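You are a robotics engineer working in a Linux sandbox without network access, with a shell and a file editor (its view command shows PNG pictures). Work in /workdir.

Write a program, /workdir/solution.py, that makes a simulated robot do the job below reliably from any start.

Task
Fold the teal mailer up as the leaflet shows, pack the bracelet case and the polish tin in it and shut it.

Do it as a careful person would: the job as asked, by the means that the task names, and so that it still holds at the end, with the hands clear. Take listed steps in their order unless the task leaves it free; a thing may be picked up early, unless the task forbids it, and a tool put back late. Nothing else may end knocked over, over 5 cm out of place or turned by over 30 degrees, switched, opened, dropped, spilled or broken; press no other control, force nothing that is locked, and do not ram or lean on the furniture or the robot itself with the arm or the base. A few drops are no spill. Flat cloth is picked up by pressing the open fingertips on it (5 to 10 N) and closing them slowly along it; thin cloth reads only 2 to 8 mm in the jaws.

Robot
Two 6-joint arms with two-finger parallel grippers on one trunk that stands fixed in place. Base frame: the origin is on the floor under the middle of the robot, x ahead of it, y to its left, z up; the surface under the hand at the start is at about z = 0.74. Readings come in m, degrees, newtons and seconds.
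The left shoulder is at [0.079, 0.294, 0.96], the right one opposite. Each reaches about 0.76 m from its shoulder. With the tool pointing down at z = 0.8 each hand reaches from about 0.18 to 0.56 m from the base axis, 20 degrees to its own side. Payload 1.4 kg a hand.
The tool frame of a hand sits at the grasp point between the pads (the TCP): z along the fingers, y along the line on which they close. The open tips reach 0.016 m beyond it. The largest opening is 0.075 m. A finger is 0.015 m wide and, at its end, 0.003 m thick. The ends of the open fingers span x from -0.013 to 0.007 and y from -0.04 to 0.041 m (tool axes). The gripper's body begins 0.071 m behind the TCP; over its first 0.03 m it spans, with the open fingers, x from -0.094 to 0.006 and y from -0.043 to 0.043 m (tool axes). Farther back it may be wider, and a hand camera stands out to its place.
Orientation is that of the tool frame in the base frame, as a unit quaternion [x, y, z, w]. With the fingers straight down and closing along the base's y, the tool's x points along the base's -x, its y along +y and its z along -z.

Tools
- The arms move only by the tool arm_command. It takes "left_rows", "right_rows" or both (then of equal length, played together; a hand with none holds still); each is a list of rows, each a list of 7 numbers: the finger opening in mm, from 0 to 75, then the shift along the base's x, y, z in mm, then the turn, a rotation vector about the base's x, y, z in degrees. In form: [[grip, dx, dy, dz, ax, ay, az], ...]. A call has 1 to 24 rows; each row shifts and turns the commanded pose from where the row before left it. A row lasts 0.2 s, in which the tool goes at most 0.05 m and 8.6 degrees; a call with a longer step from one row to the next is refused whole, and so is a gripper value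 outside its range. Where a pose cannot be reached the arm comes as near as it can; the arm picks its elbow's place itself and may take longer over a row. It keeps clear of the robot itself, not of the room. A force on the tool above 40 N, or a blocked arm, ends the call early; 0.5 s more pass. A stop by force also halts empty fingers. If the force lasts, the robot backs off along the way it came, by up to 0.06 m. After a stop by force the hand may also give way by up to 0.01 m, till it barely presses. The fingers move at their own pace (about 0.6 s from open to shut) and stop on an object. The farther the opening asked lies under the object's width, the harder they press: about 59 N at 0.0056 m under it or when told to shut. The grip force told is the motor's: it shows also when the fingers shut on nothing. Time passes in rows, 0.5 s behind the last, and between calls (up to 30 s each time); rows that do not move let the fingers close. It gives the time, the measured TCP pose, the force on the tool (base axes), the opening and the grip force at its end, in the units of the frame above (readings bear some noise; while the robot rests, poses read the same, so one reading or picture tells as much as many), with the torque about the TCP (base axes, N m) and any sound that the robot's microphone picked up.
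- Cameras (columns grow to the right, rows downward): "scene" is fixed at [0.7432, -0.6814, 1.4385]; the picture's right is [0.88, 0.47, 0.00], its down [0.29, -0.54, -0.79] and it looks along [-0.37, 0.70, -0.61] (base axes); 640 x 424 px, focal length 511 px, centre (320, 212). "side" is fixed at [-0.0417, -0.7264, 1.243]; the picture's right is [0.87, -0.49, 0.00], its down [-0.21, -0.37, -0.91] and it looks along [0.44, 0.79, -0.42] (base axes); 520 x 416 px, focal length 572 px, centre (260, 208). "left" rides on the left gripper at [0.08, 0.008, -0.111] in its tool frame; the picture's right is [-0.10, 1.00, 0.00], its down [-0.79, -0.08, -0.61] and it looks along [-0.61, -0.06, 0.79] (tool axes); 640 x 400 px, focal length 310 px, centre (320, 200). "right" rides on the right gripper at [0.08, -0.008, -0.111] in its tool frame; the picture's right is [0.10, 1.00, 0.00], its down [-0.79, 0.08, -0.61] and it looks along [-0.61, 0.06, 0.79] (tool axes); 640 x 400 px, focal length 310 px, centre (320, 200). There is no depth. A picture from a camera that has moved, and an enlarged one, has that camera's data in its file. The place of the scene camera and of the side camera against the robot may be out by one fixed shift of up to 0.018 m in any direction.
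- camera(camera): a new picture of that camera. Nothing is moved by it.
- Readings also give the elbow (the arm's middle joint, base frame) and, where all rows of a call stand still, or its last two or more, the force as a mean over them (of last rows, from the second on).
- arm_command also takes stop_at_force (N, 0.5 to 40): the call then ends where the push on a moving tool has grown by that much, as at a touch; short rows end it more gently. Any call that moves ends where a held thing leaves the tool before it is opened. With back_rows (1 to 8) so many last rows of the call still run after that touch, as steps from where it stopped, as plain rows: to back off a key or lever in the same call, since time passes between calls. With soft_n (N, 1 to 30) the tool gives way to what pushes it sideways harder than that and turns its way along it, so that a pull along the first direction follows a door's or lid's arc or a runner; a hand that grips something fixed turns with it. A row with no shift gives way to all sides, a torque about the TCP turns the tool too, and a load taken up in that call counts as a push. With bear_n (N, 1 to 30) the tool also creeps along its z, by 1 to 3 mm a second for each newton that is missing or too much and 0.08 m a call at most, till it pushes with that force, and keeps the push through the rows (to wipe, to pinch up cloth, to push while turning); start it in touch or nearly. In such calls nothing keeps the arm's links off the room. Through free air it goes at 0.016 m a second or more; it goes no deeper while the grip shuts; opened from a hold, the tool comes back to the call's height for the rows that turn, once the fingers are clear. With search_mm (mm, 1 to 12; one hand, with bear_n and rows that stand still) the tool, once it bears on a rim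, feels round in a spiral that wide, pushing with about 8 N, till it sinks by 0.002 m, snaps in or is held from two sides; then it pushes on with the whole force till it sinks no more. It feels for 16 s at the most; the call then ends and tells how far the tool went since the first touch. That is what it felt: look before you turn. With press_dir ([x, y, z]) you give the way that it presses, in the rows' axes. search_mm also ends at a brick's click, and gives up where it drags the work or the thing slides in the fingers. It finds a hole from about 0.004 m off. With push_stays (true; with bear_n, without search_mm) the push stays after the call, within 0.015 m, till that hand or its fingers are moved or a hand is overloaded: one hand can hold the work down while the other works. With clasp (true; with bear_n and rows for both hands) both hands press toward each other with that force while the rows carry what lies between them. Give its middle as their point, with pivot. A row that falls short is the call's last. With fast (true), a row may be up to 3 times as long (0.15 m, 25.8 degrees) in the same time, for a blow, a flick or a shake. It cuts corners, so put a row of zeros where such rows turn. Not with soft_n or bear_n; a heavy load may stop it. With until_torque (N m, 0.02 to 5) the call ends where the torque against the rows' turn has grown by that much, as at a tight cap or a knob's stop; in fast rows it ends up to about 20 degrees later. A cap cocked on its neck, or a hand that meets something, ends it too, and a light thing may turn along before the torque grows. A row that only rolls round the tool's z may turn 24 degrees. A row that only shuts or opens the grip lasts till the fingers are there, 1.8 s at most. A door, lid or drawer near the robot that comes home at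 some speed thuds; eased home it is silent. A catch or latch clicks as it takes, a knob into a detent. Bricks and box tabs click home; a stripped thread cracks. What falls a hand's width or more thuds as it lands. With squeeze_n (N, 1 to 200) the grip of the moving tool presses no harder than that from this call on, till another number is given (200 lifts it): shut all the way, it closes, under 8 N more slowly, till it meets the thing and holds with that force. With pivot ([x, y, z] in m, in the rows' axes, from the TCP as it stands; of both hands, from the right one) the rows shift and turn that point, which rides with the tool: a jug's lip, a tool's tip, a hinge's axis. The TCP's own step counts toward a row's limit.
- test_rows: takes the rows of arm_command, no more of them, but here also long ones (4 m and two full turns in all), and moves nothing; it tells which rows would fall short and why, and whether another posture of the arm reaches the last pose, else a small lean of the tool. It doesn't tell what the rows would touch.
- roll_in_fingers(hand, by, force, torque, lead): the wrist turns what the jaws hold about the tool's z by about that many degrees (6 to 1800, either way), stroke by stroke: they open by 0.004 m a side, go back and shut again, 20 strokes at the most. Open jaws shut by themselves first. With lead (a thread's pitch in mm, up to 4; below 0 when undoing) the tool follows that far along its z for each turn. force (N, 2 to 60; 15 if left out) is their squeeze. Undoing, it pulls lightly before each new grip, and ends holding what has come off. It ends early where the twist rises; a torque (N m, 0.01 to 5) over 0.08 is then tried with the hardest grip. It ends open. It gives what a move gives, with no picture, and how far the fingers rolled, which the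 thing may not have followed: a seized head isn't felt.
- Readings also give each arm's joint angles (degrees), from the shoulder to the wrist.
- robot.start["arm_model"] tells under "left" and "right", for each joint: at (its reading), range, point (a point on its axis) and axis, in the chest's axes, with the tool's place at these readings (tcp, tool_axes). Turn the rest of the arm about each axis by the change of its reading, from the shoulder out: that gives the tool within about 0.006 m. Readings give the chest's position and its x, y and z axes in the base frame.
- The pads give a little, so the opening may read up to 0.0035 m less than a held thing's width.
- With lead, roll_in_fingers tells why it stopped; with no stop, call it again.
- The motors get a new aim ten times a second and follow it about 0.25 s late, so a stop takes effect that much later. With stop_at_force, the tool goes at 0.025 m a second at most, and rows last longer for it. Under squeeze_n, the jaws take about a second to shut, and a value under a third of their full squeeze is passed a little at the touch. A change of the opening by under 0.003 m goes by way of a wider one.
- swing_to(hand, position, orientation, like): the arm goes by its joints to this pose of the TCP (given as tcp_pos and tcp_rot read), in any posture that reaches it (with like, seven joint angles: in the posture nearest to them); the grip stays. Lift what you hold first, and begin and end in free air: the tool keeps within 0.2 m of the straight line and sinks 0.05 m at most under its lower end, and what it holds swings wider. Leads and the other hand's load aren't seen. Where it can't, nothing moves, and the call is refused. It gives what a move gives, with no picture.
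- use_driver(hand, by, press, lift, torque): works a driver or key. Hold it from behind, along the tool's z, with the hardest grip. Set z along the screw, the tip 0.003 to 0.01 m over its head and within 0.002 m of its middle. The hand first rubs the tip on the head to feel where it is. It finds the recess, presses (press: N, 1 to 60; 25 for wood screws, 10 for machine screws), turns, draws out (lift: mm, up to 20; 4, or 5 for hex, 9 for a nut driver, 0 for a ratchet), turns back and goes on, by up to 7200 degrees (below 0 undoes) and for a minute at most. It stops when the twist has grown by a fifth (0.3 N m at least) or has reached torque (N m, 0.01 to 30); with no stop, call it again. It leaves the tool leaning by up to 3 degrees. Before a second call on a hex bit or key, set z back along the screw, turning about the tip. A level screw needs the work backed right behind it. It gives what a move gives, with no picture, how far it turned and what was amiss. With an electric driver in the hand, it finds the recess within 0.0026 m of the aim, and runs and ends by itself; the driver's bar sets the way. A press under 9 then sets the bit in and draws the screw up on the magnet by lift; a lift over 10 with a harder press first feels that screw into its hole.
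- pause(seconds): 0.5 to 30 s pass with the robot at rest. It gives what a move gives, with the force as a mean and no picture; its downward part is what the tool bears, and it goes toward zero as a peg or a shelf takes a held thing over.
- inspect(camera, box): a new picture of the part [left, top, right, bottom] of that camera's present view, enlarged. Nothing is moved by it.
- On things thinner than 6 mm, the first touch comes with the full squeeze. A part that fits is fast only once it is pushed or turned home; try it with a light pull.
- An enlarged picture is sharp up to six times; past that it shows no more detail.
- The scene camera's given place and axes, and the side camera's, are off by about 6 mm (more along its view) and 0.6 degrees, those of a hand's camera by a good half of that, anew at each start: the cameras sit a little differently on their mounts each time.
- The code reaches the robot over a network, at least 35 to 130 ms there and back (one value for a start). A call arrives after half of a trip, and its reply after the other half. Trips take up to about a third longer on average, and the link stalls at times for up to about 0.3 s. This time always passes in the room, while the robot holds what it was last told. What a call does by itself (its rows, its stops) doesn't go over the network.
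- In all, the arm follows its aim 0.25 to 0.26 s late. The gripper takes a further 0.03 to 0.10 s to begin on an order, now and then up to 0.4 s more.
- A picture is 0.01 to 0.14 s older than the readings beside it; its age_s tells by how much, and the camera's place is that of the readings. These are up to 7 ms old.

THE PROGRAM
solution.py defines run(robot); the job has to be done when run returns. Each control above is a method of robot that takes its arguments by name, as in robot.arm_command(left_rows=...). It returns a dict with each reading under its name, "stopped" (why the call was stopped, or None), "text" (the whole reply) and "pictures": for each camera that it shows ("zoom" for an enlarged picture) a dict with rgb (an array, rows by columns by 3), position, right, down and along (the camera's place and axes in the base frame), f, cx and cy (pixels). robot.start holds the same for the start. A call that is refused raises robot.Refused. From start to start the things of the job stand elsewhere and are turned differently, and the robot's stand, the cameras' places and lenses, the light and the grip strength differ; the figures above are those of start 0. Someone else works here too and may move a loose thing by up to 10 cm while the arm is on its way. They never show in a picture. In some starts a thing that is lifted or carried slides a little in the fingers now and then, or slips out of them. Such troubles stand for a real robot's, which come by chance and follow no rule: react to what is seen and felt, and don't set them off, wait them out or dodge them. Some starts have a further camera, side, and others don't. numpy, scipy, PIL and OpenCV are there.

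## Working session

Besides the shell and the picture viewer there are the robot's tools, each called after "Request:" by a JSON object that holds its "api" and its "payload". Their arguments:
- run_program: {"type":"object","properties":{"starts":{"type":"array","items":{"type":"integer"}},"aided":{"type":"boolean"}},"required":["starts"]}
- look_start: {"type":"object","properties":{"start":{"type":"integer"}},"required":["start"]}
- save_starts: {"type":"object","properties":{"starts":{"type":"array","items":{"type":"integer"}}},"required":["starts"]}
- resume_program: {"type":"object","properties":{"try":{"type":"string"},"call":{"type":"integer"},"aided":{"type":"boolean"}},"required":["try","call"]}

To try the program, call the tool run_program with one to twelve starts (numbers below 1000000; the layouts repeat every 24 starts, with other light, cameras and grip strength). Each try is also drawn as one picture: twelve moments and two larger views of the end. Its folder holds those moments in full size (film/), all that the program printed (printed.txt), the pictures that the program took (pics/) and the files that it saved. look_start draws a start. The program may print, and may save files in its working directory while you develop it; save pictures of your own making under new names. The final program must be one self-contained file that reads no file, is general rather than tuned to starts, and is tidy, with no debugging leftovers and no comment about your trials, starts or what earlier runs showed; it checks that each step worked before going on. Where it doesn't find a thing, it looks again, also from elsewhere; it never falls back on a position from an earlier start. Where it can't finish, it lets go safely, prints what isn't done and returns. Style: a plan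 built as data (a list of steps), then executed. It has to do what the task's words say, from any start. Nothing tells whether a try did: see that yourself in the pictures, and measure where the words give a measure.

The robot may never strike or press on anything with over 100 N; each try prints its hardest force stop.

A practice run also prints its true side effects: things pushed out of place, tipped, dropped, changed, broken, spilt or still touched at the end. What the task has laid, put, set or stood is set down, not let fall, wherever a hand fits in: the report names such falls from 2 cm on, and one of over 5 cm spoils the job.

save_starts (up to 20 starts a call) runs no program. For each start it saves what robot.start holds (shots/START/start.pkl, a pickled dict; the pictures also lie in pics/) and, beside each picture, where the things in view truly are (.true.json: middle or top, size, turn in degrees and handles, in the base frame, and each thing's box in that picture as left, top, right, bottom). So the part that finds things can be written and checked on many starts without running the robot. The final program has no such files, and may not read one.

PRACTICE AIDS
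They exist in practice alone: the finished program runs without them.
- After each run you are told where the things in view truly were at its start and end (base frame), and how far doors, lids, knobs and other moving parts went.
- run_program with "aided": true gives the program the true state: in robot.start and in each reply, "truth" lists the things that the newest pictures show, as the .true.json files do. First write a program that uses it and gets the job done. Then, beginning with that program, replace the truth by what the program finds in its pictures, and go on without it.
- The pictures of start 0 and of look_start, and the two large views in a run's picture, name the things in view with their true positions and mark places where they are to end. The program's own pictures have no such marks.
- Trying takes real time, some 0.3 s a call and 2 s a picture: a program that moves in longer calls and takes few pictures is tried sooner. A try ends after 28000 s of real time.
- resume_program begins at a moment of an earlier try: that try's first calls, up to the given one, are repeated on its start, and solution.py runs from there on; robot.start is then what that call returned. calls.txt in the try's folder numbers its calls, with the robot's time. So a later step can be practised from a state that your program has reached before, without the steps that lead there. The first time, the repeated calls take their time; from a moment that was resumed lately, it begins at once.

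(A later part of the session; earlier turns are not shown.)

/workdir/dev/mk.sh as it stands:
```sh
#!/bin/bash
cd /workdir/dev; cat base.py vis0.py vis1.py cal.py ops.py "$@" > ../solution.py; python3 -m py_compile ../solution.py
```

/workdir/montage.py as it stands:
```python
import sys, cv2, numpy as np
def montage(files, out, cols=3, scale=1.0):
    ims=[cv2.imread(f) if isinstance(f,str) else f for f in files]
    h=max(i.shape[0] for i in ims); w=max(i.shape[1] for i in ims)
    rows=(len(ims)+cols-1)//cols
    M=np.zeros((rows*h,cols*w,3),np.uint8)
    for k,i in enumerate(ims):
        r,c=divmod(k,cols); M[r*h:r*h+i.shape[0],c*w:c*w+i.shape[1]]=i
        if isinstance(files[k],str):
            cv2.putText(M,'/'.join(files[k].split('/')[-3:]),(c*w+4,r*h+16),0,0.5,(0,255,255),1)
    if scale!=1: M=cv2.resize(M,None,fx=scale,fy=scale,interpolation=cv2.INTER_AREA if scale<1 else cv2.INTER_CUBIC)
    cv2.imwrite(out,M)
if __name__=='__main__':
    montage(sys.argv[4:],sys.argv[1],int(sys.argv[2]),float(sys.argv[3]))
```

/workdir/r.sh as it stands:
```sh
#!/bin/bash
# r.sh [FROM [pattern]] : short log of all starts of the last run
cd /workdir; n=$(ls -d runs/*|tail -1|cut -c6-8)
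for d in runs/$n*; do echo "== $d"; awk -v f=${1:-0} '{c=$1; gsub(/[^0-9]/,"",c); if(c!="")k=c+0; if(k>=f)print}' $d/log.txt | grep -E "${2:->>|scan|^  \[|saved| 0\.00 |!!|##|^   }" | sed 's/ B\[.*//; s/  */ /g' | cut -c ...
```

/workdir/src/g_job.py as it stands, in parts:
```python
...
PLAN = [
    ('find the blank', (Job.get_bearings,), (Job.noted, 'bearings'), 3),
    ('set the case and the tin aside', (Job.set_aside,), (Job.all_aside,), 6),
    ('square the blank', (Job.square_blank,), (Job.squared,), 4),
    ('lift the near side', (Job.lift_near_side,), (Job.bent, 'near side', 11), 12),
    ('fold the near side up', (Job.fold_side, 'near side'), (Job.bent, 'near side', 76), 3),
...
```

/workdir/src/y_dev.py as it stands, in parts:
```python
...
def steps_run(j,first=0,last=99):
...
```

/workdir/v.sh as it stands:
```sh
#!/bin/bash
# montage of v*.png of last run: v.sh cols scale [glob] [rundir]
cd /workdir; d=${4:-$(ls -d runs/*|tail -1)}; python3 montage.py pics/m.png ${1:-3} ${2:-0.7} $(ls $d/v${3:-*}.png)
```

Request:
{"api": "resume_program", "payload": {"try": "056_start8", "call": 377, "aided": true}}

```text
start 8: the program ran to its end; ended at 809 s after 198 calls; force stops 0; side effects: none; picture: runs/063_start8/film.png
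truly, at the start (base frame, m): teal mailer middle [0.421, 0.046, 0.741], turned 167.0 degrees; bracelet case middle [0.548, 0.357, 0.748], turned -2.0 degrees; teal mailer inside top [0.421, 0.045, 0.742], turned 167.0 degrees; polish tin middle [0.363, -0.313, 0.748], turned 94.0 degrees; teal mailer right front ear middle [0.331, 0.161, 0.741], turned to -0.0 degrees (shut 90.0, open 0.0); teal mailer right lid wing middle [0.277, -0.111, 0.741], turned to 0.0 degrees (shut 90.0, open 0.0); teal mailer right back ear middle [0.289, -0.017, 0.741], turned to 0.0 degrees (shut 90.0, open 0.0); teal mailer right side middle [0.309, 0.072, 0.741], turned to -0.0 degrees (shut 90.0, open 0.0); teal mailer lid middle [0.379, -0.132, 0.741], turned to -0.0 degrees (shut 90.0, open 0.0); teal mailer back wall middle [0.399, -0.045, 0.741], turned to -0.0 degrees (shut 90.0, open 0.0); teal mailer front wall middle [0.442, 0.137, 0.741], turned to -0.0 degrees (shut 90.0, open 0.0); teal mailer wall top middle [0.449, 0.167, 0.741], turned to -0.0 degrees (shut 90.0, open 0.0); teal mailer inner wall middle [0.456, 0.196, 0.741], turned to -0.0 degrees (shut 90.0, open 0.0); teal mailer lid flap middle [0.359, -0.215, 0.741], turned to -0.0 degrees (shut 90.0, open 0.0); teal mailer left lid wing middle [0.479, -0.159, 0.741], turned to 0.0 degrees (shut 90.0, open 0.0); teal mailer left back ear middle [0.511, -0.069, 0.741], turned to 0.0 degrees (shut 90.0, open 0.0)
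truly, at the end (base frame, m): teal mailer middle [0.416, 0.233, 0.741], turned 174.0 degrees; bracelet case middle [0.418, 0.205, 0.75], turned -8.0 degrees; teal mailer inside top [0.416, 0.232, 0.742], turned 174.0 degrees; polish tin middle [0.363, -0.313, 0.748], turned 94.0 degrees; teal mailer wall top middle [0.423, 0.296, 0.798], turned to 89.9 degrees (shut 90.0, open 0.0); teal mailer right front ear middle [0.366, 0.302, 0.77], turned to 89.6 degrees (shut 90.0, open 0.0); teal mailer front wall middle [0.423, 0.298, 0.77], turned to 89.5 degrees (shut 90.0, open 0.0); teal mailer inner wall middle [0.422, 0.293, 0.77], turned to 89.3 degrees (shut 90.0, open 0.0); teal mailer right side middle [0.33, 0.243, 0.77], turned to 89.2 degrees (shut 90.0, open 0.0); teal mailer right back ear middle [0.352, 0.175, 0.77], turned to 85.0 degrees (shut 90.0, open 0.0); teal mailer right lid wing middle [0.326, 0.125, 0.83], turned to 102.1 degrees (shut 90.0, open 0.0); teal mailer left side middle [0.502, 0.224, 0.77], turned to 89.2 degrees (shut 90.0, open 0.0); teal mailer lid flap middle [0.401, 0.098, 0.893], turned to 68.3 degrees (shut 90.0, open 0.0); teal mailer left back ear middle [0.466, 0.163, 0.77], turned to 86.1 degrees (shut 90.0, open 0.0); teal mailer lid middle [0.401, 0.098, 0.82], turned to 50.8 degrees (shut 90.0, open 0.0); teal mailer back wall middle [0.406, 0.143, 0.751], turned to 21.3 degrees (shut 90.0, open 0.0)
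truly, parts that move: teal mailer right front ear turns from 90 (shut) to 0 (open) degrees: -0 at the start, -0 to 89.6 on the way, 89.6 at the end; teal mailer right lid wing turns from 90 (shut) to 0 (open) degrees: 0 at the start, 0 to 102.5 on the way, 102.1 at the end; teal mailer right back ear turns from 90 (shut) to 0 (open) degrees: 0 at the start, 0 to 90 on the way, 85 at the end; teal mailer right side turns from 90 (shut) to 0 (open) degrees: -0 at the start, -0 to 89.6 on the way, 89.2 at the end; teal mailer lid turns from 90 (shut) to 0 (open) degrees: -0 at the start, -0.7 to 90.1 on the way, 50.8 at the end; teal mailer back wall turns from 90 (shut) to 0 (open) degrees: -0 at the start, -0 to 90.4 on the way, 21.3 at the end; teal mailer front wall turns from 90 (shut) to 0 (open) degrees: -0 at the start, -0 to 90.4 on the way, 89.5 at the end; teal mailer wall top turns from 90 (shut) to 0 (open) degrees: -0 at the start, -0 to 90.4 on the way, 89.9 at the end
```

```bash
cd /workdir; ./r.sh 378 | head -90; ./v.sh 5 0.45
```

```text
== runs/063_start8
## 17 fold the far wing t=545
 trim [14.4 -4.9 13.5] [ 4.6 -2.1 1.7]
391 >> peak fw=172 tilt 15 F [-3. 1. 2.] tip [-53. 202. 8.] w 0.0
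 scan fw 102.5 true 102.3 margin 13.7
saved 395 t 568.5
## 18 fold the flap t=568
404 >> under F [-2. 1. -1.] tip [ 15. 283. 4.] w 0.0
 trim [-2.1 3.5 1.3] [ 0.4 0.1 -1. ]
415 >> peak flap=95 fw=102 tilt 15 F [2. 2. 0.] tip [ 15. 241. 38.] w 0.0
 scan flap 60.0 true 54.2 margin 5.9
 scan flap 57.5 true 54.2 margin 5.5
 scan flap 57.5 true 54.2 margin 28.5
saved 421 t 602.9
## 19 fold the back wall up t=603
432 >> up lid=19 bw=86 nbe=89 fbe=89 tilt 5 F [3. 6. 2.] tip [ 0. 36. 163.] w 0.0
447 >> up lid=22 bw=85 nbe=89 fbe=89 tilt 3 F [3. 4. 2.] tip [ 1. 36. 164.] w 0.0
saved 451 t 664.0
 thing bra 0.88 [521. 380.] err [-27. 23. 0.] tilt 0
 thing pol 0.84 [ 366. -300.] err [ 3. 13. 0.] tilt 0
## 20 pack the bracelet case t=664
 thing bra 0.82 [520. 383.] err [-28. 26. 0.] tilt 0
 thing bra 0.71 [542. 382.] err [-6. 25. 0.] tilt 0
 thing bra 0.63 [510. 382.] err [-38. 25. 0.] tilt 0
 thing bra 0.85 [532. 383.] err [-16. 26. 0.] tilt 0
 thing bra 0.56 [496. 381.] err [-52. 24. 0.] tilt 0
 thing bra 0.83 [520. 382.] err [-28. 25. 0.] tilt 0
 thing bra 0.66 [524. 381.] err [-24. 24. 0.] tilt 0
482 left 0.00
 in hand 0.1 [39.7 0.7 0. ] 41.6
491 >> set F [ 3. -2. 3.] tip [-0. 26. 7.] w 41.6
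 thing bra 0.85 [411. 121.] err [-13. 17. -2.] tilt 0
saved 496 t 698.8
## 22 lead the lid over t=699
505 >> a90 lid=13 bw=76 nbe=89 F [ 8. 4. -1.] tip [ 3. 81. 161.] w 0.0
507 >> a112 lid=22 bw=90 F [ 9. 6. -0.] tip [ 2. 27. 156.] w 0.0
509 >> a133 lid=45 F [4. 3. 0.] tip [ 1. -7. 134.] w 0.0
512 >> a152 lid=68 F [6. 4. 1.] tip [ -0. -27. 104.] w 0.0
514 >> a170 lid=86 flap=42 F [6. 4. 1.] tip [ -1. -36. 75.] w 0.0
saved 518 t 729.8
## 23 tuck the flap in and shut the lid t=730
 [527] left hand out of reach, approached as far as the arm can: row 2 (row 2: the arm would meet the other arm; short by 0.011 m and 0.0 degrees)
 [528] left hand out of reach, approached as far as the arm can: row 1 (row 1: the arm would meet the other arm; short by 0.014 m and 0.0 degrees)
530 >> straddle bw=86 lid=72 F [2. 0. 0.] tip [ 1. -36. 93.] w 70.9
534 >> bent bw=90 lid=78 flap=55 F [3. 1. 0.] tip [ 0. -22. 89.] w 47.1
 trim [ -2.6 -13.3 3.6] [-0.1 -4.1 0.1] [-6.1 10.5 -6.9] [-2.3 6.2 -3.1]
536 >> in lid=86 flap=37 F [-0. 1. 3.] tip [ -0. -28. 78.] w 46.6
539 >> home lid=90 bw=89 flap=13 F [ 4. -3. 11.] tip [ -2. -33. 62.] w 56.8
544 >> end flap=26 lid=57 bw=84 
545 left 0.00 nbe=89/85~0
 scan lid 92.5 true 56.8 margin 2.1
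 scan lid 55.0 true 56.8 margin 23.9
555 left 0.00 bw=58/84~0 lid=47/57~1
556 scene 0.00 bw=58/84~0 lid=47/57~1
558 left 0.00 bw=58/84~0 lid=47/57~1
560 >> straddle lid=58 flap=116 F [-2. 1. 0.] tip [ 1. -35. 87.] w 63.6
564 >> bent lid=44 bw=49 fbe=87 flap=69 F [-2. 1. -0.] tip [ 0. -22. 88.] w 45.4
 trim [ -2. -13. 4.8] [-0.4 -2.9 1.1] [-5.6 10. -8. ] [-0.6 6. -4.8]
566 >> in F [-2. -0. 2.] tip [ -2. -29. 73.] w 45.4
569 >> home lid=78 bw=14 nbe=85 fw=91 F [ 2. -1. 2.] tip [ -5. -35. 44.] w 56.3
574 >> end lid=51 bw=21 
 scan lid 95.0 true 50.8 margin 6.5
saved 575 t 808.9
```

```bash
cd /workdir
grep -vE ">>|scan|^  \[|saved|##|^   " runs/063_start8/log.txt | awk '$1>=395' | cut -c1-170 | sed 's/  */ /g' | head -50; python3 montage.py pics/m.png 4 0.55 runs/063_start8/v4{32,91}*.png runs/063_start8/v5{09,14,30,34,36,39}*.png
```

```text
395 right 0.75 flap=10/0~1 B[ 0. 414. 119.] err[ 2. -13. 17.] d[-1. 2. -0.] 0.1
400 right 0.59 flap=10/0~1 B[ 0. 414. 119.] err[ 2. -14. 17.] d[-2. -0. 4.] 0.4
419 right 0.88 B[ 0. 414. 120.] err[ 2. -12. 17.] d[ 1. 1. -1.] 0.3
420 scene 0.82 B[ 0. 414. 120.] err[ 2. -14. 16.]
421 side 0.82 B[ 0. 414. 120.] err[ 2. -14. 16.]
426 right 0.94 flap=54/55~1 B[ 0. 414. 120.] err[ 3. -12. 20.] d[3. 4. 0.] 0.4
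436 scene 0.94 bw=32/33~1 lid=6/7~1 nbe=85/85~0 fbe=86/85~0 B[ 3. 415. 126.] err[ 2. -14. 16.]
441 right 0.71 B[ 3. 415. 126.] err[ 2. -14. 17.] d[ 2. 0. -1.] 0.6
451 scene 0.90 bw=36/35~1 lid=8/10~1 nbe=86/85~0 fbe=86/85~0 B[ 5. 416. 130.] err[ 2. -15. 16.]
482 left 0.00 B[ 5. 416. 130.] err[ 2. -15. 16.] d[ 0. 0. -0.] 0.2
483 scene 0.78 B[ 5. 416. 130.] err[ 2. -15. 16.]
484 left 0.86 B[ 5. 416. 130.] err[ 2. -15. 16.] d[ 1. -1. 2.] 0.2
495 left 0.90 B[ 5. 416. 130.] err[ 2. -13. 16.] d[ 2. 0. -1.] 0.8
498 left 0.80 B[ 5. 416. 130.] err[ 2. -14. 16.] d[-2. 0. 1.] 0.4
502 right 0.80 B[ 5. 416. 130.] err[ 2. -13. 16.] d[1. 0. 1.] 0.8
518 scene 0.79 bw=81/82~3 lid=50/48~4 flap=44/54~0 B[ 4. 416. 132.] err[ 3. -14. 16.]
520 right 0.82 flap=44/54~0 fbe=89/85~0 B[ 4. 416. 132.] err[ 3. -14. 16.] d[ 0. 2. -5.] 0.5
526 left 0.57 flap=44/53~0 B[ 5. 416. 133.] err[ 2. -14. 17.] d[ 0. 4. -1.] 0.7
545 left 0.00 nbe=89/85~0 B[ 4. 412. 157.] err[ 3. -10. -7.] d[ 0. -0. 1.] 0.1
546 scene 0.84 nbe=89/85~0 B[ 4. 412. 157.] err[ 3. -15. 16.]
547 side 0.75 nbe=89/85~0 B[ 4. 412. 157.] err[ 3. -15. 16.]
549 right 0.76 nbe=89/85~0 B[ 4. 412. 157.] err[ 3. -15. 16.] d[1. 1. 2.] 0.3
555 left 0.00 bw=58/84~0 lid=47/57~1 B[ 3. 412. 175.] err[ 4. -15. -2.] d[ 0. -0. -0.] 0.0
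556 scene 0.00 bw=58/84~0 lid=47/57~1 B[ 3. 412. 175.] err[ 4. -15. -2.]
557 side 0.49 bw=58/84~0 lid=47/57~1 B[ 3. 412. 175.] err[ 2. -17. 13.]
558 left 0.00 bw=58/84~0 lid=47/57~1 B[ 3. 412. 175.] err[ 2. -17. 13.] d[-0. 0. 0.] 0.0
575 left 0.54 bw=21/87~2 B[ -6. 416. 233.] err[ 4. -24. -33.] d[18. 20. 0.] 7.9
```

View /workdir/pics/m.png

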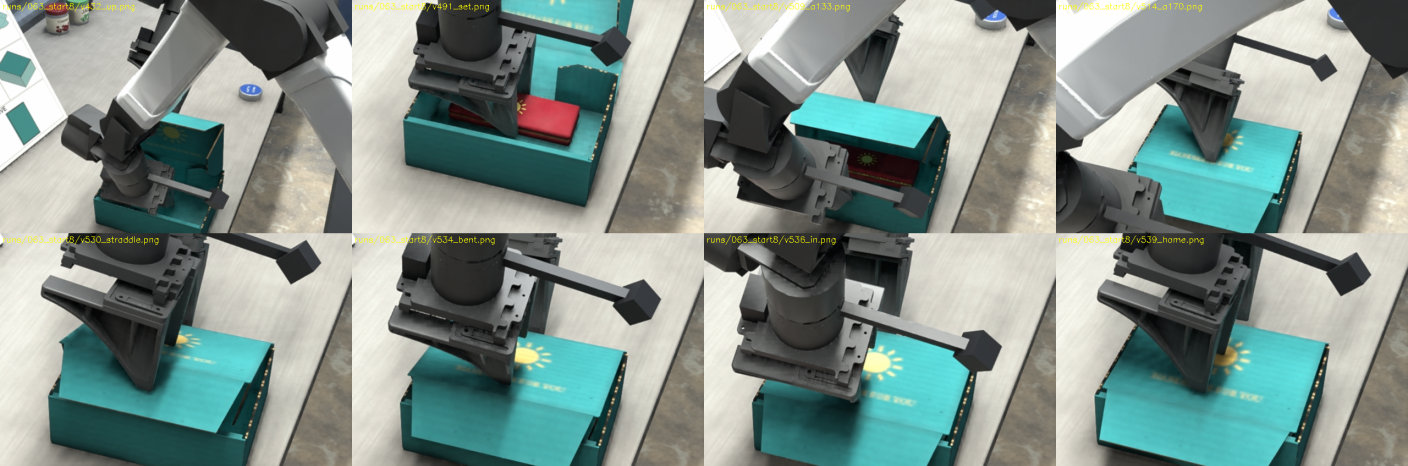

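```bash
cd /workdir; wc -l src/*.py; cat mk.sh r.sh dat.sh v.sh; cat exp/b.py
```

```text
   85 src/a_geom.py
  138 src/b_robot.py
  181 src/c_card.py
  329 src/d_track.py
  505 src/e_ops.py
  136 src/f_pack.py
  310 src/g_job.py
  102 src/y_dev.py
 1786 total
#!/bin/bash
# mk.sh runfile [RUN CALL]
cd /workdir/src; cat [a-g]_*.py y_dev.py /workdir/exp/lib.py /workdir/exp/$1.py > ../solution.py
[ -n "$2" ] && echo "STATE='$(base64 -w0 $(ls -d ../runs/$2*)/state$3.pkl)'" >> ../solution.py
python3 -m py_compile ../solution.py
#!/bin/bash
# r.sh [FROM [pattern]] : short log of all starts of the last run
cd /workdir; n=$(ls -d runs/*|tail -1|cut -c6-8)
for d in runs/$n*; do echo "== $d"; awk -v f=${1:-0} '{c=$1; gsub(/[^0-9]/,"",c); if(c!="")k=c+0; if(k>=f)print}' $d/log.txt | grep -E "${2:->>|scan|^  \[|saved| 0\.00 |!!|##|^   }" | sed 's/ B\[.*//; s/  */ /g' | cut -c1-170; done
#!/bin/bash
cd /workdir; python3 - $1 $2 ${3:-$(ls -d runs/*|tail -1)} <<'Q'
import numpy as np,sys
np.set_printoptions(precision=0,suppress=True,linewidth=200)
for l in open(sys.argv[3]+'/data.txt'):
    n,side,cmd,pose,q,F,tq,tip,w,sq=eval(l); cmd,pose=np.array(cmd),np.array(pose); t=lambda M:M[:3,3]+16*M[:3,2]
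    if int(sys.argv[1])<=n<=int(sys.argv[2]): print(n,side[0],'tip',np.array(tip),'lag',t(cmd)-t(pose),'q',np.array(q),'F',np.array(F),'T',np.array(tq)*10,'w %.1f %.0f'%(w,sq))
Q
#!/bin/bash
# montage of v*.png of last run: v.sh cols scale [glob] [rundir]
cd /workdir; d=${4:-$(ls -d runs/*|tail -1)}; python3 montage.py pics/m.png ${1:-3} ${2:-0.7} $(ls $d/v${3:-*}.png)
def run(robot):
    if robot.start['time']<1:
        j=begin(robot,Job); steps_run(j,0,4); return
    j=adopt(restore(robot)); a,h=j.front,j.back; cheat(j); j.state.expect('far wing',67,2); j.state.expect('flap',0,1); j.state.expect('back wall',16,4)
    j.rise(a,120); j.rise(h,120); j.disturb(8); j.survey()
    if steps_run(j,17,19):
        for t in j.things.values(): j.find(t)
        steps_run(j,20,20) and steps_run(j,22,23)
```

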